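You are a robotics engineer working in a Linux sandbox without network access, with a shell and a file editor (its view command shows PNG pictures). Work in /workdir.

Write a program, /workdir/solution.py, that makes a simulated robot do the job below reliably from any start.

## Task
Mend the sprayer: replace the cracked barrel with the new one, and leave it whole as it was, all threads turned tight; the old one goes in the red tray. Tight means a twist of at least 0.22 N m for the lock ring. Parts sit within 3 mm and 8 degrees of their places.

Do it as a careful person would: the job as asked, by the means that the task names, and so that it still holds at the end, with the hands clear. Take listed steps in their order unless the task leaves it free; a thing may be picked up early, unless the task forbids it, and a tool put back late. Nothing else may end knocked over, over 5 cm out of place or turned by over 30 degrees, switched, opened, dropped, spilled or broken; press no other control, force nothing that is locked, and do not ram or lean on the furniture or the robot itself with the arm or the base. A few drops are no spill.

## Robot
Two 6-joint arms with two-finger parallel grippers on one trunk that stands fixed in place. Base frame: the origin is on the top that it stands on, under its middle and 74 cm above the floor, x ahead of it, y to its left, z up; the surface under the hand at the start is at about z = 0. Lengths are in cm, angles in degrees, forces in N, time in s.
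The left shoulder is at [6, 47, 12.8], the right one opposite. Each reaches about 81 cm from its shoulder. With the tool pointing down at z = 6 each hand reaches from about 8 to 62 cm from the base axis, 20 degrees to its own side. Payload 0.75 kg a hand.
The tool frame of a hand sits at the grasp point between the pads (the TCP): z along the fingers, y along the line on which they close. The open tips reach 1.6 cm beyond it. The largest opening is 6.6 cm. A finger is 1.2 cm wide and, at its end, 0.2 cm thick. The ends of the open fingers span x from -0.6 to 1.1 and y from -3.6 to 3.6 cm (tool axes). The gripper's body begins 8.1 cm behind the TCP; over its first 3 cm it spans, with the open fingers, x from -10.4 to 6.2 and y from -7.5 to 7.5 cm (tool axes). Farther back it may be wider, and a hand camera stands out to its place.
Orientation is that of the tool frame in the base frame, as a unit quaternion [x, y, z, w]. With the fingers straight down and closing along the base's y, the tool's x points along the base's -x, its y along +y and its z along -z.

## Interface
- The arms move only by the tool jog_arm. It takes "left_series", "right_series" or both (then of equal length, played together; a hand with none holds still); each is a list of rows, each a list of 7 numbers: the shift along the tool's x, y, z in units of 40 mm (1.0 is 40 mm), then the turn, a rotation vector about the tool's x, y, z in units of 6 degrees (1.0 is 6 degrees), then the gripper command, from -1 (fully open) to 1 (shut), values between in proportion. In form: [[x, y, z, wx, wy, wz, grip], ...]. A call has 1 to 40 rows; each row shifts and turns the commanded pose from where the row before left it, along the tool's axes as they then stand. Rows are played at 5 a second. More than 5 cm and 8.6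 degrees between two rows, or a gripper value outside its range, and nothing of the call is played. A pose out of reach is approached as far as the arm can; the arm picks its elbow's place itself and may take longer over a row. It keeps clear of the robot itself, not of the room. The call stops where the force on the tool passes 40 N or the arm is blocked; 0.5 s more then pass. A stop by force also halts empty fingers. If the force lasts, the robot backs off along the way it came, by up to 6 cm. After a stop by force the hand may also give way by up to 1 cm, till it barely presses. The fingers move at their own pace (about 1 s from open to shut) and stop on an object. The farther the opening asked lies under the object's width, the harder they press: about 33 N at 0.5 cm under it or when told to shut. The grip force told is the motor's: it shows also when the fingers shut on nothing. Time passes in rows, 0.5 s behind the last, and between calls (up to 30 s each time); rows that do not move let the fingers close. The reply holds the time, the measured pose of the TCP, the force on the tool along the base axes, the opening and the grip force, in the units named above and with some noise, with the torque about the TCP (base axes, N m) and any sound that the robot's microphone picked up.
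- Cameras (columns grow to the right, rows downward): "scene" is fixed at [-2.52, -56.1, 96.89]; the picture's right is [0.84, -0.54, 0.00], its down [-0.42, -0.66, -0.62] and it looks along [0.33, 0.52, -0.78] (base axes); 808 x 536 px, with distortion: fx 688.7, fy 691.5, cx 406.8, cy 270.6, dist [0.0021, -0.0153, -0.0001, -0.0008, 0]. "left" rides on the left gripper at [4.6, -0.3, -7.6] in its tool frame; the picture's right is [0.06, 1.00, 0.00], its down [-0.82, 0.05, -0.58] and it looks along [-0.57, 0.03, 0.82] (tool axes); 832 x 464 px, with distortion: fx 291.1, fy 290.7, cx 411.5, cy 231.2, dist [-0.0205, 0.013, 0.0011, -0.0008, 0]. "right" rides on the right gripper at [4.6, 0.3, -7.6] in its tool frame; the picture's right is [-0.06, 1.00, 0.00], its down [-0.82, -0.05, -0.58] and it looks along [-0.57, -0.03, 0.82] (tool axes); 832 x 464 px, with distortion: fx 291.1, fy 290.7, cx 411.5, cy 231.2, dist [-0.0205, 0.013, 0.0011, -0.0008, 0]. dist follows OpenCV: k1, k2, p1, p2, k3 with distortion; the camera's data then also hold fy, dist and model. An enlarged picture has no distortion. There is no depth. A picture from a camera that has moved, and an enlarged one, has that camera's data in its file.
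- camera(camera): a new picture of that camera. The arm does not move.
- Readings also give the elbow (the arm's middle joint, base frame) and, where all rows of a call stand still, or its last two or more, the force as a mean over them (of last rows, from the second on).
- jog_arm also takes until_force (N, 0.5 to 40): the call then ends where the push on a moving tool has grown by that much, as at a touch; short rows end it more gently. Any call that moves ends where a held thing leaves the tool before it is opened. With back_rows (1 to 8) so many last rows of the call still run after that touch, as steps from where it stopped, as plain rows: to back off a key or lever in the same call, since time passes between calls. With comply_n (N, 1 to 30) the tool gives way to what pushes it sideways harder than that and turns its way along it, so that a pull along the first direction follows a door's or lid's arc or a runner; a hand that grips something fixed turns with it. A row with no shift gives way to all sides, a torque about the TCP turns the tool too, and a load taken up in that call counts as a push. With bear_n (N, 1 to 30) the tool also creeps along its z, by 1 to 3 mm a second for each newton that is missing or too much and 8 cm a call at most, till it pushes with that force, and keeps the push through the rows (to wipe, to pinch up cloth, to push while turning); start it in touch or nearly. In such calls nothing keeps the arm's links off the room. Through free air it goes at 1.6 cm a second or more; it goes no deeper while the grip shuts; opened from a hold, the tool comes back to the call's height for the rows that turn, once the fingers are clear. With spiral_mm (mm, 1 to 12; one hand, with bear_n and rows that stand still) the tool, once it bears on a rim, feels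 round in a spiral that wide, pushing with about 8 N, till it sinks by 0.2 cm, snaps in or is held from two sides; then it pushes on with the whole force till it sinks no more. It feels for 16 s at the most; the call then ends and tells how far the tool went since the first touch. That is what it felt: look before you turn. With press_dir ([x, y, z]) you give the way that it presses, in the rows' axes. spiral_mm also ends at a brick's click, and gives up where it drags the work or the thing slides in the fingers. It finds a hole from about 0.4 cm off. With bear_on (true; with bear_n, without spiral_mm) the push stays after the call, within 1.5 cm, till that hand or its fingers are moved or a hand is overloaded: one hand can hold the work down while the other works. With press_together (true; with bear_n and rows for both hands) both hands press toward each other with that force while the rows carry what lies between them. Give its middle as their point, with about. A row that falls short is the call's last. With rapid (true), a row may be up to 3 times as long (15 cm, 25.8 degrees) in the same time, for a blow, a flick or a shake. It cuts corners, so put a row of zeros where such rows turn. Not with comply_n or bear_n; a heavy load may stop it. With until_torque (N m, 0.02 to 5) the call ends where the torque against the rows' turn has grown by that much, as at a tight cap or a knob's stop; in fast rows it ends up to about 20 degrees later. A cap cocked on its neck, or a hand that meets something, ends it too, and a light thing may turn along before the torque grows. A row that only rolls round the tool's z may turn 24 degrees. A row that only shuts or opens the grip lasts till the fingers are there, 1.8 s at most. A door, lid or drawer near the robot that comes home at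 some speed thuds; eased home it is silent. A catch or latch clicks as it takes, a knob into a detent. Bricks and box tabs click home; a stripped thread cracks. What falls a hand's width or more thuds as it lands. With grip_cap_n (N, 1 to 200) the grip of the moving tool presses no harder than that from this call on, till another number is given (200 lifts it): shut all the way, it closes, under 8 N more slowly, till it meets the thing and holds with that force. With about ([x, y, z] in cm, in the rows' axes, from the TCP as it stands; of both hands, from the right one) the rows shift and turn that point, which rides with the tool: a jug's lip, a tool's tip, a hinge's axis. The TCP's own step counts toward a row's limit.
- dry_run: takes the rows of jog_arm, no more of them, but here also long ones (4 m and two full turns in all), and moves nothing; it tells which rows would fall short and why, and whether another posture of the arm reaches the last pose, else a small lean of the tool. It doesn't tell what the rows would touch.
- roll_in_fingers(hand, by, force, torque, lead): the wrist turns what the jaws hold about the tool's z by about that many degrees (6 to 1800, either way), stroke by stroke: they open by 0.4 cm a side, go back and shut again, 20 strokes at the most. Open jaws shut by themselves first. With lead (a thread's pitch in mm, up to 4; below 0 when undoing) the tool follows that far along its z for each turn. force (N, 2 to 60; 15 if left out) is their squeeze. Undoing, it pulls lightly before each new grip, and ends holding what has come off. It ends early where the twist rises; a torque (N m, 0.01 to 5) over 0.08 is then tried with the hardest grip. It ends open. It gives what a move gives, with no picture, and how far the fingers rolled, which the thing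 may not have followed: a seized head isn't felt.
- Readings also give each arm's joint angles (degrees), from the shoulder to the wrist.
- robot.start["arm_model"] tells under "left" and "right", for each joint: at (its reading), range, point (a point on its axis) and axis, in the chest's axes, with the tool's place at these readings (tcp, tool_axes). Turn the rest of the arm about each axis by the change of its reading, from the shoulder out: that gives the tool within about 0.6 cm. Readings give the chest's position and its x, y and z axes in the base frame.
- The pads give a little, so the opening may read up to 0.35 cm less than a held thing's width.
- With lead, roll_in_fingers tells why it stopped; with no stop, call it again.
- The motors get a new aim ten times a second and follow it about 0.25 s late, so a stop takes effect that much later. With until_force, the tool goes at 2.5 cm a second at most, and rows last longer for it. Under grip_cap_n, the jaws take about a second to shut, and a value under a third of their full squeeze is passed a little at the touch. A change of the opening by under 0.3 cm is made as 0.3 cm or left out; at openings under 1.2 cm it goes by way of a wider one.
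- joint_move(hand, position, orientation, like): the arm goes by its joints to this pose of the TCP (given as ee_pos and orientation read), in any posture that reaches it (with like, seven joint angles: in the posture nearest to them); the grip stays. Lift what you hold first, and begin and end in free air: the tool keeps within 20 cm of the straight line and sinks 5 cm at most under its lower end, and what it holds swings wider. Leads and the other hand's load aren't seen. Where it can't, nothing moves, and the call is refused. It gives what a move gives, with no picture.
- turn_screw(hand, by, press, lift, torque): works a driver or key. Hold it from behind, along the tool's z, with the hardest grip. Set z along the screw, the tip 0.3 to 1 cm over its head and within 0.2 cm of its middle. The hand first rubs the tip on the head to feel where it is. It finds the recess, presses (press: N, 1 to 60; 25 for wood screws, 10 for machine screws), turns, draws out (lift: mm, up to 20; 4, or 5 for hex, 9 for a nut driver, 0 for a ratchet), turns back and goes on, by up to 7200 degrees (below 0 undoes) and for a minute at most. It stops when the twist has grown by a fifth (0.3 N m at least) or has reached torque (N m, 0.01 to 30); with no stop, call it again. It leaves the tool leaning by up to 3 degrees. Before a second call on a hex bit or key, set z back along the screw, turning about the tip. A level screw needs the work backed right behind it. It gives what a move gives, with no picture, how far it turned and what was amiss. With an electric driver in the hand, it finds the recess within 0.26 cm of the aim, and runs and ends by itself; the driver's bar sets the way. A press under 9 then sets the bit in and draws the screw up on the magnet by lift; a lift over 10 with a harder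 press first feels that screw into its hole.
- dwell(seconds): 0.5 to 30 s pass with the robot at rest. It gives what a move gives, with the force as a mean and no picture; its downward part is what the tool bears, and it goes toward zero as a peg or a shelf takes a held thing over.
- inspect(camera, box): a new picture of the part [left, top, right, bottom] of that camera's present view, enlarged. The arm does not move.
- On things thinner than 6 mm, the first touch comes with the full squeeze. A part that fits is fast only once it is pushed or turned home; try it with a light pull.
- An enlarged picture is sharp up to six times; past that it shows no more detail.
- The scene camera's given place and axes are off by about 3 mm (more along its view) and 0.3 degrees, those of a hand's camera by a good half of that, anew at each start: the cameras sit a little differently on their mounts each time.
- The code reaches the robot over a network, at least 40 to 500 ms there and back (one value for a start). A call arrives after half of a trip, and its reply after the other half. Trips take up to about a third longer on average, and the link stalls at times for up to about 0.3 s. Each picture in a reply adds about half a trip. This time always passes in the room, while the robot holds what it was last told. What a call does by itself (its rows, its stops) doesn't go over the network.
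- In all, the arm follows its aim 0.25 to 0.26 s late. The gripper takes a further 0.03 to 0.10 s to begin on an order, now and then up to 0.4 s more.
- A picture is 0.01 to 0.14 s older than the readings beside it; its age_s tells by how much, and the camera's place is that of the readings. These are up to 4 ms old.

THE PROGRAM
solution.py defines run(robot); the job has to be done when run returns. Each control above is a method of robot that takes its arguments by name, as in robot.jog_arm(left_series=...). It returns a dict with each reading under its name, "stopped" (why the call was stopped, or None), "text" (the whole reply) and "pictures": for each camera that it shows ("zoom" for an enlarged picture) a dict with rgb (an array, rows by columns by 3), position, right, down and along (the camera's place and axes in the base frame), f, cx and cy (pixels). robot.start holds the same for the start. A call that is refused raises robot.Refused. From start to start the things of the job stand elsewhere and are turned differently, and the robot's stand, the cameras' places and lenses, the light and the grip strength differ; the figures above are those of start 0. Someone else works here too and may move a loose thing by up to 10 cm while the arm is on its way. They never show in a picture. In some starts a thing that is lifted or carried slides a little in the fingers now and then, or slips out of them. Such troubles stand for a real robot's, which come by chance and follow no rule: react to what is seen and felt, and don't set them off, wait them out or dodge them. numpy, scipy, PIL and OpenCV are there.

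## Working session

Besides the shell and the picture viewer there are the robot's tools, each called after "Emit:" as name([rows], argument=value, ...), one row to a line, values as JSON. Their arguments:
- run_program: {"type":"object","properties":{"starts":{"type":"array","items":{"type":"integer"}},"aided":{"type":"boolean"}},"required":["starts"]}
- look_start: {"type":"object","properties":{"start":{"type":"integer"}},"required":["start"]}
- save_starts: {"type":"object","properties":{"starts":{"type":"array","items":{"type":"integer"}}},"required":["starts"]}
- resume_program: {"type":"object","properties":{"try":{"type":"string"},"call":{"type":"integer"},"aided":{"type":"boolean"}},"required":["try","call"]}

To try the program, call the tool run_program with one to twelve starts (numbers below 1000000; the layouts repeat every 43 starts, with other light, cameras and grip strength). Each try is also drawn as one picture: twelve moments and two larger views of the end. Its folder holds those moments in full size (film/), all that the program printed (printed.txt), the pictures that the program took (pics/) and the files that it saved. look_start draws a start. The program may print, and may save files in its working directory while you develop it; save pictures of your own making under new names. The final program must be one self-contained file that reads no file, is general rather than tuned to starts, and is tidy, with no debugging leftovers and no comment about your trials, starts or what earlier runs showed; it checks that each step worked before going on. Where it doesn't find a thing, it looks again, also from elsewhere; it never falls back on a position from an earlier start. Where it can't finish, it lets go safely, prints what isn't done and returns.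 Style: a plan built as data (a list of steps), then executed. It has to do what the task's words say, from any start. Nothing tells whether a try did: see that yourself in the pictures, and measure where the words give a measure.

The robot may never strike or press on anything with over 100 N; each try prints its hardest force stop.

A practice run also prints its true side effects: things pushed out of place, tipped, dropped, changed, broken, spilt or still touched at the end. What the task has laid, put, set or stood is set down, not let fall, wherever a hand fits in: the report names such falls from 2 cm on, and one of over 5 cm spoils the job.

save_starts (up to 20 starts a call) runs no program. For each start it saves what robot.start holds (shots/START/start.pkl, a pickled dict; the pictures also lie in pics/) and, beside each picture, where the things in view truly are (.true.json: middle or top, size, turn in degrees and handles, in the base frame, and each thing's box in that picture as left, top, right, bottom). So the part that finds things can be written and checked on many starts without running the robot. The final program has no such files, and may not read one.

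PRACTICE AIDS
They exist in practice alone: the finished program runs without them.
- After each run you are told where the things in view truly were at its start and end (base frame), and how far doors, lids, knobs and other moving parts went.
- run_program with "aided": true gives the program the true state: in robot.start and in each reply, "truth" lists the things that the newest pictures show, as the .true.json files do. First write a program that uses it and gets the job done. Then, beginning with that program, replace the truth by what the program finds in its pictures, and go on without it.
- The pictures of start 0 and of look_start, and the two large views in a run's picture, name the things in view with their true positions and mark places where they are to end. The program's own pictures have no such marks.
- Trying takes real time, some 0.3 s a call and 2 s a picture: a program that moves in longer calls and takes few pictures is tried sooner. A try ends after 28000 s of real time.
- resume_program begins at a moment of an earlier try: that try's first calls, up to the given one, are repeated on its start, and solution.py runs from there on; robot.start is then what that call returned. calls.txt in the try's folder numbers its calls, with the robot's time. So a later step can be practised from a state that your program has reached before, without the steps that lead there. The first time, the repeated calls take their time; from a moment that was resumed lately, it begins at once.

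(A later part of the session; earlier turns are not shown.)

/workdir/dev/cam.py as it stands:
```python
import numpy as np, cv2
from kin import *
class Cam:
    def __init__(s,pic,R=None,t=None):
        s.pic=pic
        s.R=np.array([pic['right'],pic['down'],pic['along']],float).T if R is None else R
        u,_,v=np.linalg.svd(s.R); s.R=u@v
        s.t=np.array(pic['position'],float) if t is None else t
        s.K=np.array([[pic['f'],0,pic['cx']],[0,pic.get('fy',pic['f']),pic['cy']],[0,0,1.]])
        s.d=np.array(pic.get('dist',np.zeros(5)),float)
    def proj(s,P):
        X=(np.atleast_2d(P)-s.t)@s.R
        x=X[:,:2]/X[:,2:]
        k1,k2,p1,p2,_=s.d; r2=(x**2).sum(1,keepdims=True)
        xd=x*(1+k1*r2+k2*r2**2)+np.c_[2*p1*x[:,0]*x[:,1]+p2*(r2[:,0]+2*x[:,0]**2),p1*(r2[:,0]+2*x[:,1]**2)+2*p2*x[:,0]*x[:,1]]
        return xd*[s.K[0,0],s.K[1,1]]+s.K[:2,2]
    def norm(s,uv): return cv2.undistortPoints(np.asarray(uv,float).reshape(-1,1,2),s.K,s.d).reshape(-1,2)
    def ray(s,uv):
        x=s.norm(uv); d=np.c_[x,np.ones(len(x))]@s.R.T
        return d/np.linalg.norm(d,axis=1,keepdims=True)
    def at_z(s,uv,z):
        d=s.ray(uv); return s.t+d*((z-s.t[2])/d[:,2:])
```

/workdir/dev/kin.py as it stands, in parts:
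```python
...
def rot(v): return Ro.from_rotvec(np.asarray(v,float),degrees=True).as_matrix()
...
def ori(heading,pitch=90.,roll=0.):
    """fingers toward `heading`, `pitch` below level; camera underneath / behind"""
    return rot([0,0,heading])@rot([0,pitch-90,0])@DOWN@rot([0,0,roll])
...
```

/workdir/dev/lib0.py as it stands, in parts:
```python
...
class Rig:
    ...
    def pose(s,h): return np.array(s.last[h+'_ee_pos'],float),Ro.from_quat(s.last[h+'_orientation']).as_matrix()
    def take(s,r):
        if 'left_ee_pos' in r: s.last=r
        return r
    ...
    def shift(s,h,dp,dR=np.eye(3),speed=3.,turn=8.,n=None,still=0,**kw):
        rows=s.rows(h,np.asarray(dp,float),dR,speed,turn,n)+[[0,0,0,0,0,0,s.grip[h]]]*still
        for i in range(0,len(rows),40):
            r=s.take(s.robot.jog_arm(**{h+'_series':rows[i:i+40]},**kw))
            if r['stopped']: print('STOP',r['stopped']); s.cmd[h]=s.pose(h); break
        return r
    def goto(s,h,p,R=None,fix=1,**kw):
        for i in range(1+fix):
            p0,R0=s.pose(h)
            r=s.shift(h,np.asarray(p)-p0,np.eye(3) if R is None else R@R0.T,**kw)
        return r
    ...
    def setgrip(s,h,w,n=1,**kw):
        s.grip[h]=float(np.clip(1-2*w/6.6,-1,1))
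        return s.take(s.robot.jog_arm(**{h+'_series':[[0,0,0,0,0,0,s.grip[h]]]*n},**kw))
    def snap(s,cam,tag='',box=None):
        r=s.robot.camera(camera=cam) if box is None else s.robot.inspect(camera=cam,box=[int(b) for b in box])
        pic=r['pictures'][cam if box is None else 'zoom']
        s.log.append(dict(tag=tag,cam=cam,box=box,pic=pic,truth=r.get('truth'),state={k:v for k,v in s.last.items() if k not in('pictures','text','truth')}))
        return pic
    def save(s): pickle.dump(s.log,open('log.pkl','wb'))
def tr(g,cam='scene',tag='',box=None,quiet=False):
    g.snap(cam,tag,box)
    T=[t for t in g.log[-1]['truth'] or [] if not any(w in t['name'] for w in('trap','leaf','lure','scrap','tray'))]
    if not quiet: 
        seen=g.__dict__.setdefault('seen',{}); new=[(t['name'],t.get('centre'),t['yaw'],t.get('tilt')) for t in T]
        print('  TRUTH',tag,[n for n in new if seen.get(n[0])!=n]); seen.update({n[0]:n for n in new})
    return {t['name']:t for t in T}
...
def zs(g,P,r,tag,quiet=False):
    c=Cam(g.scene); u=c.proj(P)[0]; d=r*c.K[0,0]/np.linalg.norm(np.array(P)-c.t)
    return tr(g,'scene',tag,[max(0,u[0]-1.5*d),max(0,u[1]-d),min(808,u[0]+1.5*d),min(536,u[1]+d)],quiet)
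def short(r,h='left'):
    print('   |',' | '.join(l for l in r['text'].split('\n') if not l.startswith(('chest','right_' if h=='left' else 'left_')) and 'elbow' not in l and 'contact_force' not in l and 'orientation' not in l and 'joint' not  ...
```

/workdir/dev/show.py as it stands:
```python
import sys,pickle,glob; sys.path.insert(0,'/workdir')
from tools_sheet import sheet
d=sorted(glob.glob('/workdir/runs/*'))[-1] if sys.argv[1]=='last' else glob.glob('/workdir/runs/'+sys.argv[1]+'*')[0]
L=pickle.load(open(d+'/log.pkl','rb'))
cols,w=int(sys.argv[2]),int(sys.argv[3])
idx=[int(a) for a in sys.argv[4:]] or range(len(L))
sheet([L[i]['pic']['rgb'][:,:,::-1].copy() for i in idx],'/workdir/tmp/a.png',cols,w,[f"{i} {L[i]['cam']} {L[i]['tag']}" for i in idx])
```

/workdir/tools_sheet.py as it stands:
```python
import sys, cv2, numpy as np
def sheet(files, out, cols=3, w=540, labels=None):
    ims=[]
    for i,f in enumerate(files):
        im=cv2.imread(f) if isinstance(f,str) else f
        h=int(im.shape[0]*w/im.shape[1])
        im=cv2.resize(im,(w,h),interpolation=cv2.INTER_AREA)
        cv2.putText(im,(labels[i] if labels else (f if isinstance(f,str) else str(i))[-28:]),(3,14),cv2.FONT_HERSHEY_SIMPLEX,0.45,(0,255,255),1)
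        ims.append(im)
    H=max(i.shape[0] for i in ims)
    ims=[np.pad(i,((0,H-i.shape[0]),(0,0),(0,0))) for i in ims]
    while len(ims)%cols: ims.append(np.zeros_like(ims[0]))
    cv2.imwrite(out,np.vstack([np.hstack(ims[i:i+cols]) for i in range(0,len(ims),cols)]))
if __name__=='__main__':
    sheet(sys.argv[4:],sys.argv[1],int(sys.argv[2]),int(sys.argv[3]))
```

Emit:
resume_program(try="runs/007_start0", call=117, aided=true)

```text
start 0: the program ran to its end; ended at 269 s after 53 calls; force stops 0; side effects: hs ring is still touched; hs tank is still touched; picture: runs/008_start0/film.png
truly, at the start (base frame, cm): hand sprayer middle [31.4, 7.7, 7.9], turned -76.0 degrees; barrel middle [23.5, -10.9, 5.3], turned 38.0 degrees; dosing cup middle [31.4, 7.8, 18.5], turned -76.0 degrees; lock ring middle [31.4, 7.8, 15.9], turned -76.0 degrees; scrap top [37.3, 30.0, 0.4], turned -123.0 degrees; trap bucket middle [34.4, -40.0, 4.3], turned -90.0 degrees; lure basket middle [28.9, -57.5, 2.2], turned -90.0 degrees; red tray middle [37.3, 30.0, 1.2], turned -123.0 degrees; trap funnel middle [27.9, -25.0, 2.2], turned -90.0 degrees; leaflet middle [61.5, -40.0, 13.3], turned -90.0 degrees; trap roof middle [43.4, -25.0, 0.9], turned -90.0 degrees; leaflet middle [60.1, 5.3, 13.3], turned -91.0 degrees
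truly, at the end (base frame, cm): hand sprayer middle [30.6, 14.0, 7.9], turned -92.0 degrees; barrel middle [23.5, -10.9, 5.3], turned 38.0 degrees; pump plunger middle [23.8, 34.1, 4.5], turned -95.0 degrees; dosing cup middle [18.0, 27.7, 2.1], turned -98.0 degrees; lock ring middle [30.7, 14.2, 20.2], turned 78.0 degrees; cracked barrel middle [30.6, 14.2, 12.6], turned -92.0 degrees; red tray middle [37.3, 30.0, 1.2], turned -123.0 degrees; leaflet middle [60.1, 5.3, 13.3], turned -91.0 degrees; trap funnel middle [27.9, -25.0, 2.2], turned -90.0 degrees; trap roof middle [43.4, -25.0, 0.9], turned -90.0 degrees
1, 12.6], -92.0, 0)]
[15.0, 17.6]
  roll 180 217.1 [30.75, 14.17, 17.18] q7 -6.6 F [-4.4, 5.8, -2.9] M [-0.25, -0.08, 0.03] w 6.55 | R [-1.0, -2.6, 0.2] 0.02 None []
  roll -180 223.3 [30.6, 14.11, 17.31] q7 172.3 F [-3.4, 3.0, -1.3] M [0.02, -0.26, -0.07] w 5.24 | R [0.4, -1.5, 1.3] 0.0 None []
  TRUTH g [('hand sprayer', [30.6, 13.9, 7.9], -92.0, 0), ('lock ring', [30.6, 14.1, 16.5], -100.0, 0)]
[15.2, 17.8]
  roll 180 228.3 [30.75, 14.2, 17.34] q7 -6.8 F [-2.5, 3.5, -1.8] M [-0.06, -0.04, -0.01] w 6.55 | R [0.0, -1.0, -0.5] 0.03 None []
  roll -180 234.2 [30.66, 14.1, 17.38] q7 172.5 F [-2.1, 1.6, -2.2] M [-0.19, 0.0, -0.03] w 5.24 | R [-0.2, -1.0, 1.4] 0.05 None []
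  TRUTH g [('lock ring', [30.7, 14.1, 16.5], 79.0, 1), ('cracked barrel', [30.7, 14.1, 12.6], -92.0, 0)]
[15.2, 17.9]
  roll 180 239.2 [30.73, 14.16, 17.4] q7 -6.8 F [-2.4, 5.2, -3.2] M [-0.28, -0.09, 0.03] w 6.59 | R [-0.9, -0.5, 0.4] -0.01 None []
  roll -180 245.1 [30.65, 14.12, 17.45] q7 172.5 F [-1.4, 0.8, -0.5] M [-0.12, -0.02, -0.02] w 5.24 | R [0.0, 0.1, -0.4] 0.02 None []
  TRUTH g [('hand sprayer', [30.7, 13.9, 7.9], -92.0, 0), ('lock ring', [30.7, 14.1, 16.5], -101.0, 1)]
[15.2, 17.9]
  roll 180 250.3 [30.81, 14.22, 17.48] q7 -6.9 F [-1.3, 1.0, -1.9] M [0.0, 0.05, 0.0] w 6.59 | R [-0.6, -0.9, 0.4] -0.03 None []
  roll -180 256.3 [30.63, 14.1, 17.57] q7 172.5 F [-2.8, 2.6, 0.4] M [-0.24, -0.15, -0.01] w 5.24 | R [-0.1, -0.3, -0.1] -0.04 None []
  TRUTH g [('lock ring', [30.7, 14.1, 16.6], 78.0, 1)]
[15.2, 17.9]
   | time: 259.0 | ee_pos: [30.63, 14.18, 18.05] | mean force: [-2.7, 3.52, -5.83] | moment: [-0.27, -0.12, 0.02] | grip_width: 5.24 | gripper_force: 32.9
   | time: 260.9 | ee_pos: [30.64, 14.22, 18.74] | mean force: [-1.97, 1.95, -6.06] | moment: [-0.29, -0.1, -0.04] | grip_width: 5.24 | gripper_force: 32.7
   | time: 263.0 | ee_pos: [30.66, 14.16, 19.54] | mean force: [-2.11, 1.83, -6.34] | moment: [-0.27, -0.08, -0.02] | grip_width: 5.24 | gripper_force: 32.9
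   | time: 264.9 | ee_pos: [30.7, 14.12, 20.34] | mean force: [-1.98, 2.68, -6.17] | moment: [-0.26, -0.09, -0.05] | grip_width: 5.24 | gripper_force: 32.5
   | time: 267.0 | ee_pos: [30.7, 14.13, 21.15] | mean force: [-1.84, 2.2, -6.42] | moment: [-0.22, -0.1, -0.04] | grip_width: 5.24 | gripper_force: 32.6
  TRUTH off [('hand sprayer', [30.6, 14.0, 7.9], -92.0, 0), ('lock ring', [30.7, 14.2, 20.1], 78.0, 0), ('cracked barrel', [30.6, 14.2, 12.6], -92.0, 0)]
  TRUTH off [('lock ring', [30.7, 14.2, 20.2], 78.0, 0)]
```

```bash
cd /workdir; d=$(ls -d runs/* | tail -1); grep -v '^right_\|^chest' $d/printed.txt | cut -c1-330; python3 dev/show.py last 2 640 4 9 10 11
```

```text
  roll 60 172.8 [30.88, 14.18, 16.73] q7 -6.9 F [-1.0, 1.5, -0.3] M [-0.17, -0.02, 0.03] w 6.57 | R [1.2, 0.6, 0.6] -0.01 None []
  TRUTH g [('hand sprayer', [31.0, 13.9, 7.9], -94.0, 0), ('barrel', [23.5, -10.9, 5.3], 38.0, 0), ('pump plunger', [23.8, 34.1, 4.5], -95.0, 0), ('dosing cup', [18.0, 27.7, 2.1], -98.0, 0), ('lock ring', [31.0, 14.0, 15.9], -94.0, 0), ('cracked barrel', [31.0, 14.1, 12.6], -94.0, 0)]
  roll -2.5 176.8 [30.83, 14.13, 16.72] q7 -6.4 F [1.9, -1.0, 1.0] M [0.07, -0.02, -0.29] w 5.3 | R [1.5, 0.2, -0.1] 0.16 None []
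  roll -2.5 178.0 [30.72, 14.06, 16.72] q7 -4.7 F [3.1, -1.8, 2.7] M [0.03, -0.01, -0.41] w 5.3 | R [1.2, 1.0, -0.9] 0.23 None []
  roll -2.5 179.2 [30.71, 14.06, 16.72] q7 -1.0 F [0.8, -1.8, 0.3] M [0.14, -0.05, -0.18] w 5.3 | R [0.9, 0.4, -0.1] 0.09 None []
  roll -2.5 180.5 [30.7, 14.05, 16.72] q7 2.2 F [-0.8, -1.2, 1.4] M [0.2, -0.08, -0.1] w 5.3 | R [0.4, -0.1, -0.1] 0.09 None []
  roll -2.5 181.7 [30.7, 14.05, 16.72] q7 4.6 F [-0.5, -1.6, 0.8] M [0.21, -0.13, -0.08] w 5.3 | R [0.7, 0.5, 0.5] 0.11 None []
  roll -2.5 182.8 [30.7, 14.05, 16.72] q7 7.4 F [2.9, -4.5, 3.3] M [0.32, -0.13, -0.07] w 5.3 | R [0.9, 1.2, -0.5] 0.05 None []
  roll -2.5 184.1 [30.69, 14.05, 16.73] q7 9.5 F [-0.5, -1.3, 1.3] M [0.23, -0.12, -0.03] w 5.3 | R [0.4, 0.3, 0.3] 0.05 None []
  roll -2.5 185.2 [30.69, 14.04, 16.73] q7 12.0 F [-0.1, -1.0, 1.3] M [0.26, -0.14, -0.02] w 5.3 | R [1.1, 0.2, -0.2] 0.03 None []
  TRUTH g [('hand sprayer', [30.8, 13.8, 7.9], -92.0, 0), ('lock ring', [30.9, 14.0, 15.9], -76.0, 0), ('cracked barrel', [30.9, 14.0, 12.6], -92.0, 0)]
  roll -160 189.7 [30.7, 13.96, 16.87] q7 172.1 F [-1.4, 0.6, 0.1] M [-0.1, -0.5, -0.01] w 5.3 | R [0.7, 1.1, 1.1] -0.03 None []
  TRUTH g [('hand sprayer', [30.6, 13.9, 7.9], -92.0, 0), ('lock ring', [30.6, 14.1, 16.0], 84.0, 0), ('cracked barrel', [30.6, 14.1, 12.6], -92.0, 0)]
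  roll 180 194.6 [30.78, 14.13, 16.87] q7 -6.7 F [-0.4, 1.0, -0.7] M [-0.17, -0.07, 0.0] w 6.59 | R [0.0, 1.4, -0.4] -0.03 None []
  roll -180 200.7 [30.65, 14.05, 17.01] q7 172.4 F [-1.1, -0.5, 1.9] M [-0.01, -0.27, -0.04] w 5.28 | R [0.0, 0.4, 0.0] 0.04 None []
  TRUTH g [('hand sprayer', [30.7, 13.9, 7.9], -92.0, 0), ('lock ring', [30.7, 14.0, 16.2], -97.0, 0), ('cracked barrel', [30.7, 14.0, 12.6], -92.0, 0)]
[14.9, 17.5]
  roll 180 205.9 [30.72, 14.2, 17.03] q7 -6.7 F [-3.6, 3.5, -2.7] M [-0.26, -0.09, 0.01] w 6.57 | R [1.0, -0.3, -1.3] -0.01 None []
  roll -180 212.0 [30.66, 14.0, 17.15] q7 172.5 F [-4.7, 4.6, -2.4] M [-0.12, -0.51, -0.05] w 5.26 | R [0.2, 2.7, 0.4] -0.07 None []
  TRUTH g [('hand sprayer', [30.5, 14.0, 7.9], -92.0, 0), ('lock ring', [30.6, 14.1, 16.3], 82.0, 0), ('cracked barrel', [30.6, 14.1, 12.6], -92.0, 0)]
[15.0, 17.6]
  roll 180 217.1 [30.75, 14.17, 17.18] q7 -6.6 F [-4.4, 5.8, -2.9] M [-0.25, -0.08, 0.03] w 6.55 | R [-1.0, -2.6, 0.2] 0.02 None []
  roll -180 223.3 [30.6, 14.11, 17.31] q7 172.3 F [-3.4, 3.0, -1.3] M [0.02, -0.26, -0.07] w 5.24 | R [0.4, -1.5, 1.3] 0.0 None []
  TRUTH g [('hand sprayer', [30.6, 13.9, 7.9], -92.0, 0), ('lock ring', [30.6, 14.1, 16.5], -100.0, 0)]
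[15.2, 17.8]
  roll 180 228.3 [30.75, 14.2, 17.34] q7 -6.8 F [-2.5, 3.5, -1.8] M [-0.06, -0.04, -0.01] w 6.55 | R [0.0, -1.0, -0.5] 0.03 None []
  roll -180 234.2 [30.66, 14.1, 17.38] q7 172.5 F [-2.1, 1.6, -2.2] M [-0.19, 0.0, -0.03] w 5.24 | R [-0.2, -1.0, 1.4] 0.05 None []
  TRUTH g [('lock ring', [30.7, 14.1, 16.5], 79.0, 1), ('cracked barrel', [30.7, 14.1, 12.6], -92.0, 0)]
[15.2, 17.9]
  roll 180 239.2 [30.73, 14.16, 17.4] q7 -6.8 F [-2.4, 5.2, -3.2] M [-0.28, -0.09, 0.03] w 6.59 | R [-0.9, -0.5, 0.4] -0.01 None []
  roll -180 245.1 [30.65, 14.12, 17.45] q7 172.5 F [-1.4, 0.8, -0.5] M [-0.12, -0.02, -0.02] w 5.24 | R [0.0, 0.1, -0.4] 0.02 None []
  TRUTH g [('hand sprayer', [30.7, 13.9, 7.9], -92.0, 0), ('lock ring', [30.7, 14.1, 16.5], -101.0, 1)]
[15.2, 17.9]
  roll 180 250.3 [30.81, 14.22, 17.48] q7 -6.9 F [-1.3, 1.0, -1.9] M [0.0, 0.05, 0.0] w 6.59 | R [-0.6, -0.9, 0.4] -0.03 None []
  roll -180 256.3 [30.63, 14.1, 17.57] q7 172.5 F [-2.8, 2.6, 0.4] M [-0.24, -0.15, -0.01] w 5.24 | R [-0.1, -0.3, -0.1] -0.04 None []
  TRUTH g [('lock ring', [30.7, 14.1, 16.6], 78.0, 1)]
[15.2, 17.9]
   | time: 259.0 | ee_pos: [30.63, 14.18, 18.05] | mean force: [-2.7, 3.52, -5.83] | moment: [-0.27, -0.12, 0.02] | grip_width: 5.24 | gripper_force: 32.9
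   | time: 260.9 | ee_pos: [30.64, 14.22, 18.74] | mean force: [-1.97, 1.95, -6.06] | moment: [-0.29, -0.1, -0.04] | grip_width: 5.24 | gripper_force: 32.7
   | time: 263.0 | ee_pos: [30.66, 14.16, 19.54] | mean force: [-2.11, 1.83, -6.34] | moment: [-0.27, -0.08, -0.02] | grip_width: 5.24 | gripper_force: 32.9
   | time: 264.9 | ee_pos: [30.7, 14.12, 20.34] | mean force: [-1.98, 2.68, -6.17] | moment: [-0.26, -0.09, -0.05] | grip_width: 5.24 | gripper_force: 32.5
   | time: 267.0 | ee_pos: [30.7, 14.13, 21.15] | mean force: [-1.84, 2.2, -6.42] | moment: [-0.22, -0.1, -0.04] | grip_width: 5.24 | gripper_force: 32.6
  TRUTH off [('hand sprayer', [30.6, 14.0, 7.9], -92.0, 0), ('lock ring', [30.7, 14.2, 20.1], 78.0, 0), ('cracked barrel', [30.6, 14.2, 12.6], -92.0, 0)]
  TRUTH off [('lock ring', [30.7, 14.2, 20.2], 78.0, 0)]
```

View /workdir/tmp/a.png

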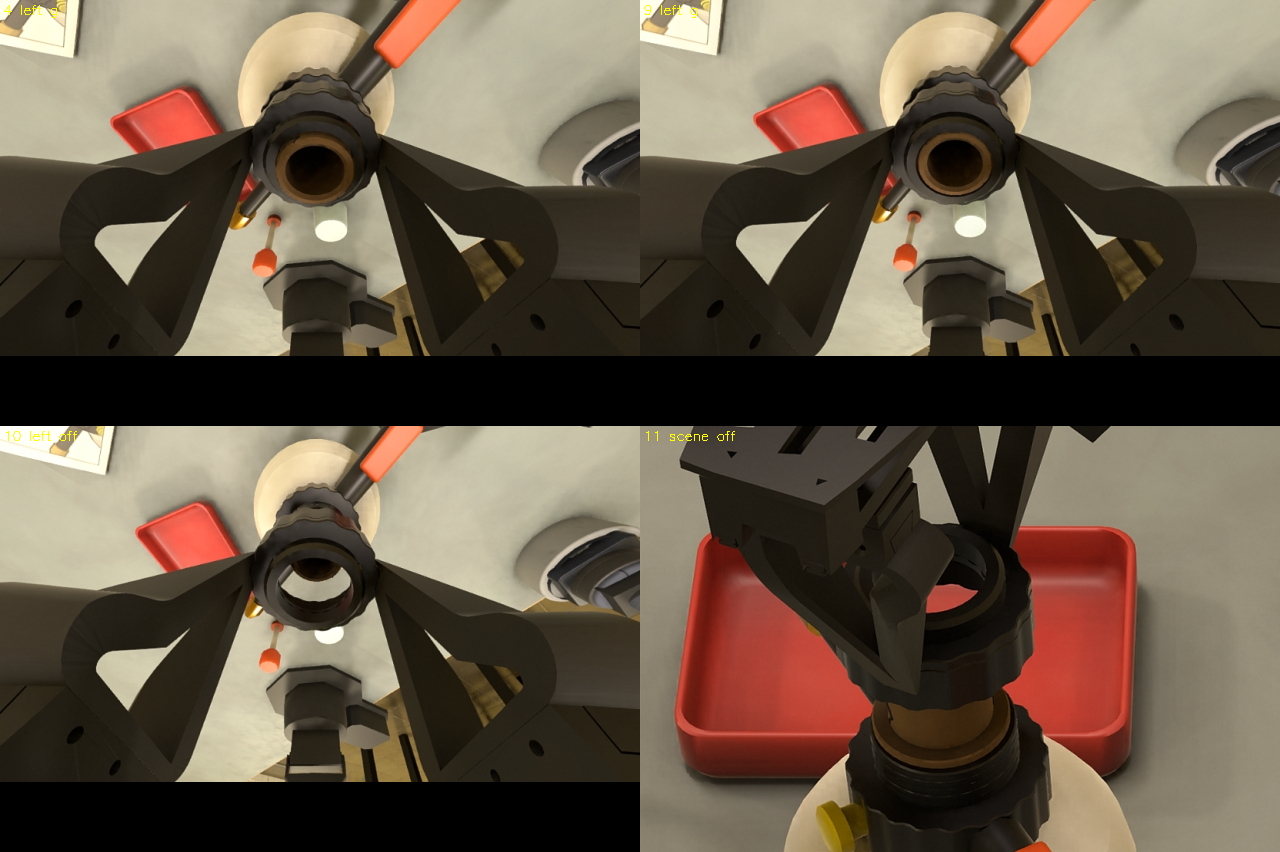

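```bash
cd /workdir; tail -1 runs/008_start0/calls.txt; cat >> dev/lib0.py <<'EOF'
def roll(g,deg,dz=0,step=12,still=0,**kw):
    n=int(np.ceil(abs(deg)/step))
    r=g.take(g.robot.jog_arm(left_series=[[0,0,dz/n/4,0,0,deg/n/6,g.grip['left']]]*n+[[0,0,0,0,0,0,g.grip['left']]]*still,**kw))
    p,R=g.cmd['left']; g.cmd['left']=(p+R[:,2]*dz,R@rot([0,0,deg]))
    if r['stopped']: g.cmd['left']=g.pose('left')
    print('  roll',deg,r['time'],r['left_ee_pos'],'q7',r['left_joint angles'][6],'F',r['left_contact_force'],'M',r['left_moment'],'w',r['left_grip_width'],'| R',r['right_contact_force'],r['right_moment'][2],[l for l in r['text'].split('\n') if not l.startswith(('left_','right_','chest','time','left joints'))])
    return r
E=np.array([0,0,1.])
EOF
cat > solution.py <<'EOF'
import sys; sys.path.insert(0,'/workdir/dev')
from lib0 import *
def xy(T,n): return np.array([*T[n]['centre'][:2],0])
def run(robot):
    robot.start.update(robot.dwell(seconds=.5))
    g=Rig(robot); g.scene=g.snap('scene'); R=ori(0)
    g.shift('left',4*E); roll(g,120,step=20)
    P=np.array([24,43,0.])
    g.goto('left',P+25*E,R); g.goto('left',P+4*E,R); tr(g,'left','ring low')
    short(g.shift('left',-3*E,n=10,until_force=4))
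    g.setgrip('left',6.6); g.shift('left',7*E); tr(g,'left','ring parked'); tr(g,'left','ring parked',[310,20,510,170])
    g.goto('left',P+26*E,R); T=tr(g,'scene'); O=xy(T,'cracked barrel')
    g.setgrip('left',4.5);g.goto('left',O+26*E,R); tr(g,'left','old barrel',[310,20,510,170]); zs(g,O+16*E,4,'old barrel')
    g.goto('left',O+18.0*E,R,speed=1); g.setgrip('left',0); tr(g,'left','gripped')
    for i in range(5): short(g.shift('left',2.2*E,n=4,still=2))
    tr(g,'left','out'); zs(g,O+21*E,8,'out'); zs(g,O+15*E,4,'neck')
    P=np.array([37.3,30,0])
    g.goto('left',P+29*E,R); g.goto('left',P+13*E,R); tr(g,'left','low')
    short(g.shift('left',-3*E,n=10,until_force=4)); g.setgrip('left',4.5); g.shift('left',6*E); T=tr(g,'left','stands'); print(T['cracked barrel']); zs(g,P+5*E,7,'stands')
    g.goto('left',P+26*E,R); g.goto('left',O+26*E,R); tr(g,'left','bare',[310,20,510,170]);  tr(g,'left','bare')
    g.goto('left',O+20*E,R); tr(g,'left','bare close',[260,0,560,200]); g.goto('left',O+26*E,R)
    P=xy(T,'cracked barrel'); g.goto('left',P+26*E,R); g.goto('left',P+11.2*E,R); g.setgrip('left',0)
    g.goto('left',P+28*E,R);  T=tr(g,'scene'); O=xy(T,'hand sprayer')+[0,.12,0]; g.goto('left',O+27.5*E,R); tr(g,'left','over'); tr(g,'left','over',[310,20,510,170])
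    g.save()
EOF
```

```text
170 268.2 s inspect
```

Emit:
resume_program(try="runs/008_start0", call=170, aided=true)

```text
start 0: the program ran to its end; ended at 368 s after 67 calls; force stops 0; side effects: hs cracked is still touched; hs tank is still touched; picture: runs/009_start0/film.png
truly, at the start (base frame, cm): hand sprayer middle [31.4, 7.7, 7.9], turned -76.0 degrees; barrel middle [23.5, -10.9, 5.3], turned 38.0 degrees; dosing cup middle [31.4, 7.8, 18.5], turned -76.0 degrees; lock ring middle [31.4, 7.8, 15.9], turned -76.0 degrees; scrap top [37.3, 30.0, 0.4], turned -123.0 degrees; trap bucket middle [34.4, -40.0, 4.3], turned -90.0 degrees; lure basket middle [28.9, -57.5, 2.2], turned -90.0 degrees; red tray middle [37.3, 30.0, 1.2], turned -123.0 degrees; trap funnel middle [27.9, -25.0, 2.2], turned -90.0 degrees; leaflet middle [61.5, -40.0, 13.3], turned -90.0 degrees; trap roof middle [43.4, -25.0, 0.9], turned -90.0 degrees; leaflet middle [60.1, 5.3, 13.3], turned -91.0 degrees
truly, at the end (base frame, cm): hand sprayer middle [30.4, 14.0, 7.9], turned -92.0 degrees; barrel middle [23.5, -10.9, 5.3], turned 38.0 degrees; pump plunger middle [23.8, 34.1, 4.5], turned -95.0 degrees; dosing cup middle [18.0, 27.7, 2.1], turned -98.0 degrees; lock ring middle [24.1, 42.9, 1.3], turned -42.0 degrees; cracked barrel middle [30.6, 14.1, 22.4], turned -92.0 degrees; scrap top [37.3, 30.0, 0.4], turned -123.0 degrees; red tray middle [37.3, 30.0, 1.2], turned -123.0 degrees; leaflet middle [60.1, 5.3, 13.3], turned -91.0 degrees; trap funnel middle [27.9, -25.0, 2.2], turned -90.0 degrees; trap roof middle [43.4, -25.0, 0.9], turned -90.0 degrees
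l changed by as much as was asked; the commanded pose now lies on the row's line, as far along as the tool got
   | time: 285.7 | ee_pos: [24.03, 42.93, 2.38] | moment: [-0.07, -0.4, -0.04] | grip_width: 5.24 | gripper_force: 33.1 | stopped in row 7 (left hand): the force on the tool changed by as much as was asked; the commanded pose now lies on the row's line, as far along as the tool got
  TRUTH ring parked [('lock ring', [24.1, 42.9, 1.3], -42.0, 0)]
  TRUTH ring parked []
  TRUTH  []
  TRUTH old barrel []
  TRUTH old barrel []
  TRUTH gripped [('cracked barrel', [30.6, 14.2, 12.6], -91.0, 0)]
   | time: 310.3 | ee_pos: [30.46, 14.18, 19.24] | mean force: [-1.44, 0.58, -6.61] | moment: [-0.3, -0.17, 0.01] | grip_width: 2.83 | gripper_force: 33.0
   | time: 312.5 | ee_pos: [30.46, 14.15, 21.41] | mean force: [-1.18, 1.12, -6.22] | moment: [-0.3, -0.13, -0.01] | grip_width: 2.83 | gripper_force: 33.0
   | time: 314.7 | ee_pos: [30.44, 14.17, 23.84] | mean force: [-3.73, 4.29, -6.37] | moment: [-0.28, -0.12, -0.03] | grip_width: 2.83 | gripper_force: 33.2
   | time: 317.0 | ee_pos: [30.44, 14.18, 26.54] | mean force: [-7.85, 10.2, -7.88] | moment: [-0.25, -0.11, -0.01] | grip_width: 2.83 | gripper_force: 32.7
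   | time: 319.2 | ee_pos: [30.44, 14.2, 28.77] | mean force: [-8.34, 10.19, -9.13] | moment: [-0.24, -0.08, -0.04] | grip_width: 2.83 | gripper_force: 33.3
  TRUTH out [('hand sprayer', [30.4, 14.0, 7.9], -92.0, 0), ('cracked barrel', [30.5, 14.3, 23.7], -92.0, 0)]
  TRUTH out []
  TRUTH neck []
  TRUTH low [('cracked barrel', [37.2, 30.1, 7.7], -91.0, 1)]
STOP stopped in row 6 (left hand): the force on the tool changed by as much as was asked; the commanded pose now lies on the row's line, as far along as the tool got
   | time: 331.4 | ee_pos: [37.13, 30.07, 11.48] | moment: [-0.09, -0.24, -0.03] | grip_width: 2.83 | gripper_force: 33.2 | stopped in row 6 (left hand): the force on the tool changed by as much as was asked; the commanded pose now lies on the row's line, as far along as the tool got
  TRUTH stands [('cracked barrel', [37.2, 30.3, 5.7], -92.0, 0)]
{'name': 'cracked barrel', 'centre': [37.2, 30.3, 5.7], 'size': [3.9, 3.9, 10.6], 'yaw': -92.0, 'tilt': 0, 'foot_top_z': [0.4, 11.0]}
  TRUTH stands []
  TRUTH bare []
  TRUTH bare []
  TRUTH bare close []
  TRUTH  [('cracked barrel', [37.4, 30.3, 22.7], -92.0, 0)]
  TRUTH over [('cracked barrel', [30.6, 14.2, 22.4], -92.0, 0)]
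  TRUTH over [('cracked barrel', [30.6, 14.1, 22.4], -92.0, 0)]
```

```bash
cd /workdir; d=$(ls -d runs/* | tail -1); python3 dev/show.py last 3 540 1 3 5 6 8 9 10 13 14 16 18 19; tail -1 $d/calls.txt; head -12 $d/printed.txt | cut -c1-250
```

```text
237 367.9 s inspect
  roll 120 274.5 [30.6, 14.29, 25.62] q7 53.2 F [-6.8, 7.8, -7.3] M [-0.18, -0.18, 0.01] w 5.24 | R [-0.4, 0.3, -0.4] -0.05 []
  TRUTH ring low [('hand sprayer', [30.6, 13.9, 7.9], -92.0, 0), ('barrel', [23.5, -10.9, 5.3], 38.0, 0), ('pump plunger', [23.8, 34.1, 4.5], -95.0, 0), ('dosing cup', [18.0, 27.7, 2.1], -98.0, 0), ('lock ring', [24.0, 42.9, 2.8], -42.0, 1), ('cracke
STOP stopped in row 7 (left hand): the force on the tool changed by as much as was asked; the commanded pose now lies on the row's line, as far along as the tool got
   | time: 285.7 | ee_pos: [24.03, 42.93, 2.38] | moment: [-0.07, -0.4, -0.04] | grip_width: 5.24 | gripper_force: 33.1 | stopped in row 7 (left hand): the force on the tool changed by as much as was asked; the commanded pose now lies on the row's li
  TRUTH ring parked [('lock ring', [24.1, 42.9, 1.3], -42.0, 0)]
  TRUTH ring parked []
  TRUTH  []
  TRUTH old barrel []
  TRUTH old barrel []
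  TRUTH gripped [('cracked barrel', [30.6, 14.2, 12.6], -91.0, 0)]
   | time: 310.3 | ee_pos: [30.46, 14.18, 19.24] | mean force: [-1.44, 0.58, -6.61] | moment: [-0.3, -0.17, 0.01] | grip_width: 2.83 | gripper_force: 33.0
   | time: 312.5 | ee_pos: [30.46, 14.15, 21.41] | mean force: [-1.18, 1.12, -6.22] | moment: [-0.3, -0.13, -0.01] | grip_width: 2.83 | gripper_force: 33.0
```

View /workdir/tmp/a.png

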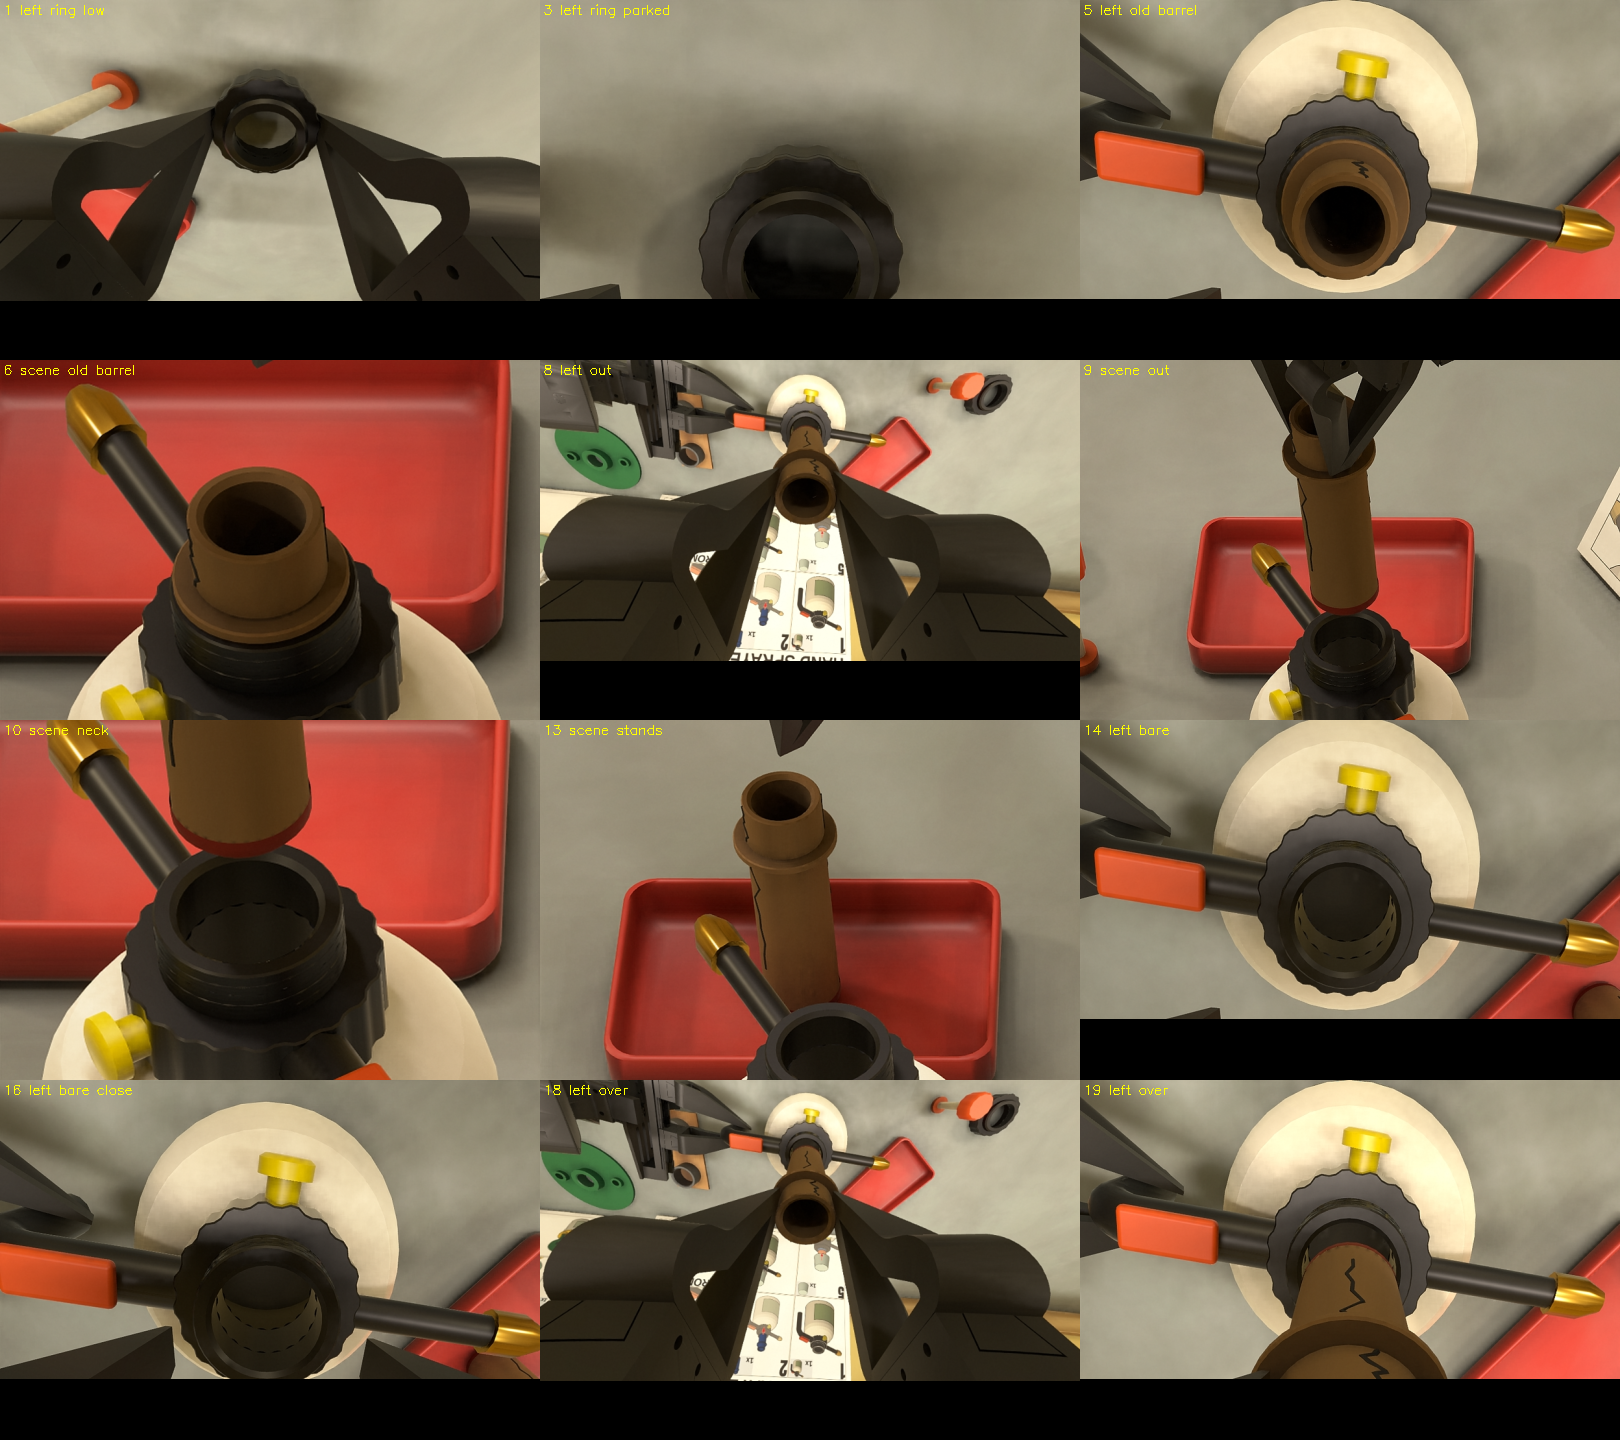

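```bash
cd /workdir; sed -i "s/print('STOP',r\['stopped'\]); //; s/.replace(h+'_',''))/.replace(h+'_','')[:230])/" dev/lib0.py; cat > solution.py <<'EOF'
import sys; sys.path.insert(0,'/workdir/dev')
from lib0 import *
def xy(T,n): return np.array([*T[n]['centre'][:2],0])
B=[380,40,470,100]
def run(robot):
    robot.start.update(robot.dwell(seconds=.5))
    g=Rig(robot); g.scene=g.snap('scene'); R=ori(0)
    O=np.array([30.4,14.12,0])
    for d in ([0,0,0],[0,.25,0],[.35,0,0],[-.5,0,0]):
        g.goto('left',O+d+27*E,R,fix=2); tr(g,'left',f'over {d}',B)
        short(g.shift('left',-2.5*E,n=10,until_force=5)); tr(g,'left','  then',B)
        if d[0]<-.4: break
        g.shift('left',3*E)
    r=g.take(robot.jog_arm(left_series=[[0,0,0,0,0,0,1]]*5,bear_n=6,spiral_mm=7)); short(r); print(r['text'][-300:]); g.cmd['left']=g.pose('left'); tr(g,'left','spiral',B)
    p=g.pose('left')[0]; short(g.shift('left',(16.5-p[2])*E,speed=.5,until_force=8)); tr(g,'left','in',B)
    g.setgrip('left',4.5); g.shift('left',8*E); T=tr(g,'scene','free'); O=xy(T,'cracked barrel'); P=xy(T,'lock ring')
    g.setgrip('left',6.6); g.goto('left',P+25*E,R); g.goto('left',P+5*E,R);  g.goto('left',P+2.1*E,R,speed=1); g.setgrip('left',0)
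    g.goto('left',P+25*E,R); g.goto('left',O+24*E,ori(120)); g.goto('left',O+21*E,ori(120),fix=2); tr(g,'left','ring over'); 
    short(g.shift('left',-5*E,speed=.4,until_force=5)); tr(g,'left','ring on',B)
    for i in range(8):
        r=roll(g,180,.15,step=6,until_torque=.15); T=tr(g,'left','turned',B); print(T['lock ring']['foot_top_z'])
        if r['stopped']: break
        g.setgrip('left',6.6); roll(g,-180,step=20); g.setgrip('left',0)
    for i in range(5):
        r=roll(g,1.5,step=2,still=2)
        if abs(r['left_moment'][2])>.5: break
    T=tr(g,'left','tight',B); print(T['lock ring'])
    g.save()
EOF
```

```text
(no output)
```

Emit:
resume_program(try="runs/009_start0", call=237, aided=true)

```text
start 0: the program ran to its end; ended at 556 s after 92 calls; force stops 0; side effects: hs cracked is still touched; hs tank is still touched; picture: runs/010_start0/film.png
truly, at the start (base frame, cm): hand sprayer middle [31.4, 7.7, 7.9], turned -76.0 degrees; barrel middle [23.5, -10.9, 5.3], turned 38.0 degrees; dosing cup middle [31.4, 7.8, 18.5], turned -76.0 degrees; lock ring middle [31.4, 7.8, 15.9], turned -76.0 degrees; scrap top [37.3, 30.0, 0.4], turned -123.0 degrees; trap bucket middle [34.4, -40.0, 4.3], turned -90.0 degrees; lure basket middle [28.9, -57.5, 2.2], turned -90.0 degrees; red tray middle [37.3, 30.0, 1.2], turned -123.0 degrees; trap funnel middle [27.9, -25.0, 2.2], turned -90.0 degrees; leaflet middle [61.5, -40.0, 13.3], turned -90.0 degrees; trap roof middle [43.4, -25.0, 0.9], turned -90.0 degrees; leaflet middle [60.1, 5.3, 13.3], turned -91.0 degrees
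truly, at the end (base frame, cm): hand sprayer middle [30.9, 13.7, 8.0], turned -92.0 degrees; barrel middle [23.5, -10.9, 5.3], turned 38.0 degrees; pump plunger middle [23.8, 34.1, 4.5], turned -95.0 degrees; dosing cup middle [18.0, 27.7, 2.1], turned -98.0 degrees; lock ring middle [30.8, 13.8, 16.5], turned -98.0 degrees; cracked barrel middle [30.8, 13.7, 12.7], turned 147.0 degrees; scrap top [37.3, 30.0, 0.4], turned -123.0 degrees; red tray middle [37.3, 30.0, 1.2], turned -123.0 degrees; leaflet middle [60.1, 5.3, 13.3], turned -91.0 degrees; trap funnel middle [27.9, -25.0, 2.2], turned -90.0 degrees; trap roof middle [43.4, -25.0, 0.9], turned -90.0 degrees
ned [('lock ring', [30.4, 14.1, 16.5], -91.0, 0), ('cracked barrel', [30.4, 14.1, 12.6], -92.0, 0)]
[15.2, 17.8]
  roll -180 480.3 [30.29, 14.36, 20.16] q7 173.0 F [2.7, -2.2, 0.6] M [-0.09, 0.0, 0.01] w 6.59 | R [0.3, 0.4, 0.0] 0.02 []
  roll 180 489.3 [30.33, 14.34, 20.04] q7 -6.6 F [3.7, -6.4, 4.1] M [0.26, 0.1, 0.01] w 0.0 | R [-0.3, 0.6, 0.0] 0.0 []
  TRUTH turned []
[15.2, 17.8]
  roll -180 494.9 [30.34, 14.35, 19.91] q7 173.1 F [2.0, -3.7, 0.4] M [-0.11, 0.04, 0.01] w 6.59 | R [-0.2, 0.4, -0.4] 0.03 []
  roll 180 504.0 [30.31, 14.36, 19.82] q7 -6.5 F [2.3, -2.5, 3.4] M [0.09, 0.17, 0.01] w 0.0 | R [0.1, -0.1, 0.6] -0.03 []
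  TRUTH turned []
[15.2, 17.8]
  roll -180 509.6 [30.31, 14.36, 19.69] q7 173.2 F [3.5, -4.7, 2.5] M [0.1, 0.14, 0.0] w 6.59 | R [0.0, -0.3, -0.2] -0.03 []
  roll 180 518.7 [30.32, 14.36, 19.55] q7 -6.4 F [5.1, -5.4, 4.7] M [0.17, 0.24, 0.06] w 0.0 | R [-0.3, -0.5, 0.1] -0.02 []
  TRUTH turned []
[15.2, 17.8]
  roll -180 524.2 [30.31, 14.3, 19.5] q7 172.8 F [3.1, -5.6, 4.3] M [0.23, 0.1, 0.01] w 6.59 | R [0.6, 1.3, -0.1] 0.0 []
  roll 180 533.2 [30.32, 14.34, 19.27] q7 -6.4 F [2.4, -3.6, 2.9] M [0.05, 0.13, -0.01] w 0.0 | R [0.5, 0.2, -0.6] 0.01 []
  TRUTH turned []
[15.2, 17.8]
  roll -180 538.9 [30.27, 14.34, 19.29] q7 172.9 F [-2.2, 2.4, -0.6] M [-0.2, -0.04, 0.02] w 6.59 | R [0.2, 1.8, 0.0] 0.01 []
  roll 180 545.8 [30.51, 14.61, 19.49] q7 61.4 F [0.2, 0.4, 1.7] M [0.21, 0.01, 0.01] w 0.0 | R [1.7, 1.4, -0.5] 0.13 ['stopped in row 21 (left hand): the held thing left the tool; the commanded pose is now the measured one']
  TRUTH turned [('hand sprayer', [30.9, 13.7, 8.0], -92.0, 1), ('lock ring', [30.8, 13.8, 16.5], -98.0, 1), ('cracked barrel', [30.8, 13.7, 12.7], 147.0, 1)]
[15.2, 17.9]
  roll 1.5 548.1 [30.5, 14.6, 19.48] q7 60.2 F [0.7, -0.2, 2.5] M [0.26, 0.11, 0.0] w 0.0 | R [2.2, 1.9, -1.1] 0.08 []
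  roll 1.5 549.8 [30.5, 14.58, 19.48] q7 58.5 F [0.9, -2.6, 1.8] M [0.27, 0.09, -0.02] w 0.0 | R [1.7, 2.1, 0.4] 0.04 []
  roll 1.5 551.5 [30.5, 14.57, 19.47] q7 57.0 F [1.1, -1.9, 2.8] M [0.22, 0.1, 0.0] w 0.0 | R [0.6, 2.5, -0.2] 0.04 []
  roll 1.5 553.0 [30.49, 14.55, 19.49] q7 56.0 F [-1.6, 2.5, -0.7] M [-0.11, 0.04, 0.01] w 0.0 | R [1.1, 2.4, -0.2] -0.02 []
  roll 1.5 554.7 [30.48, 14.52, 19.49] q7 54.1 F [0.2, -0.6, 2.1] M [0.26, 0.06, -0.01] w 0.0 | R [0.7, 2.2, 0.3] 0.05 []
  TRUTH tight []
{'name': 'lock ring', 'centre': [30.8, 13.8, 16.5], 'size': [5.5, 5.5, 2.6], 'yaw': -98.0, 'tilt': 1, 'foot_top_z': [15.2, 17.9]}
```

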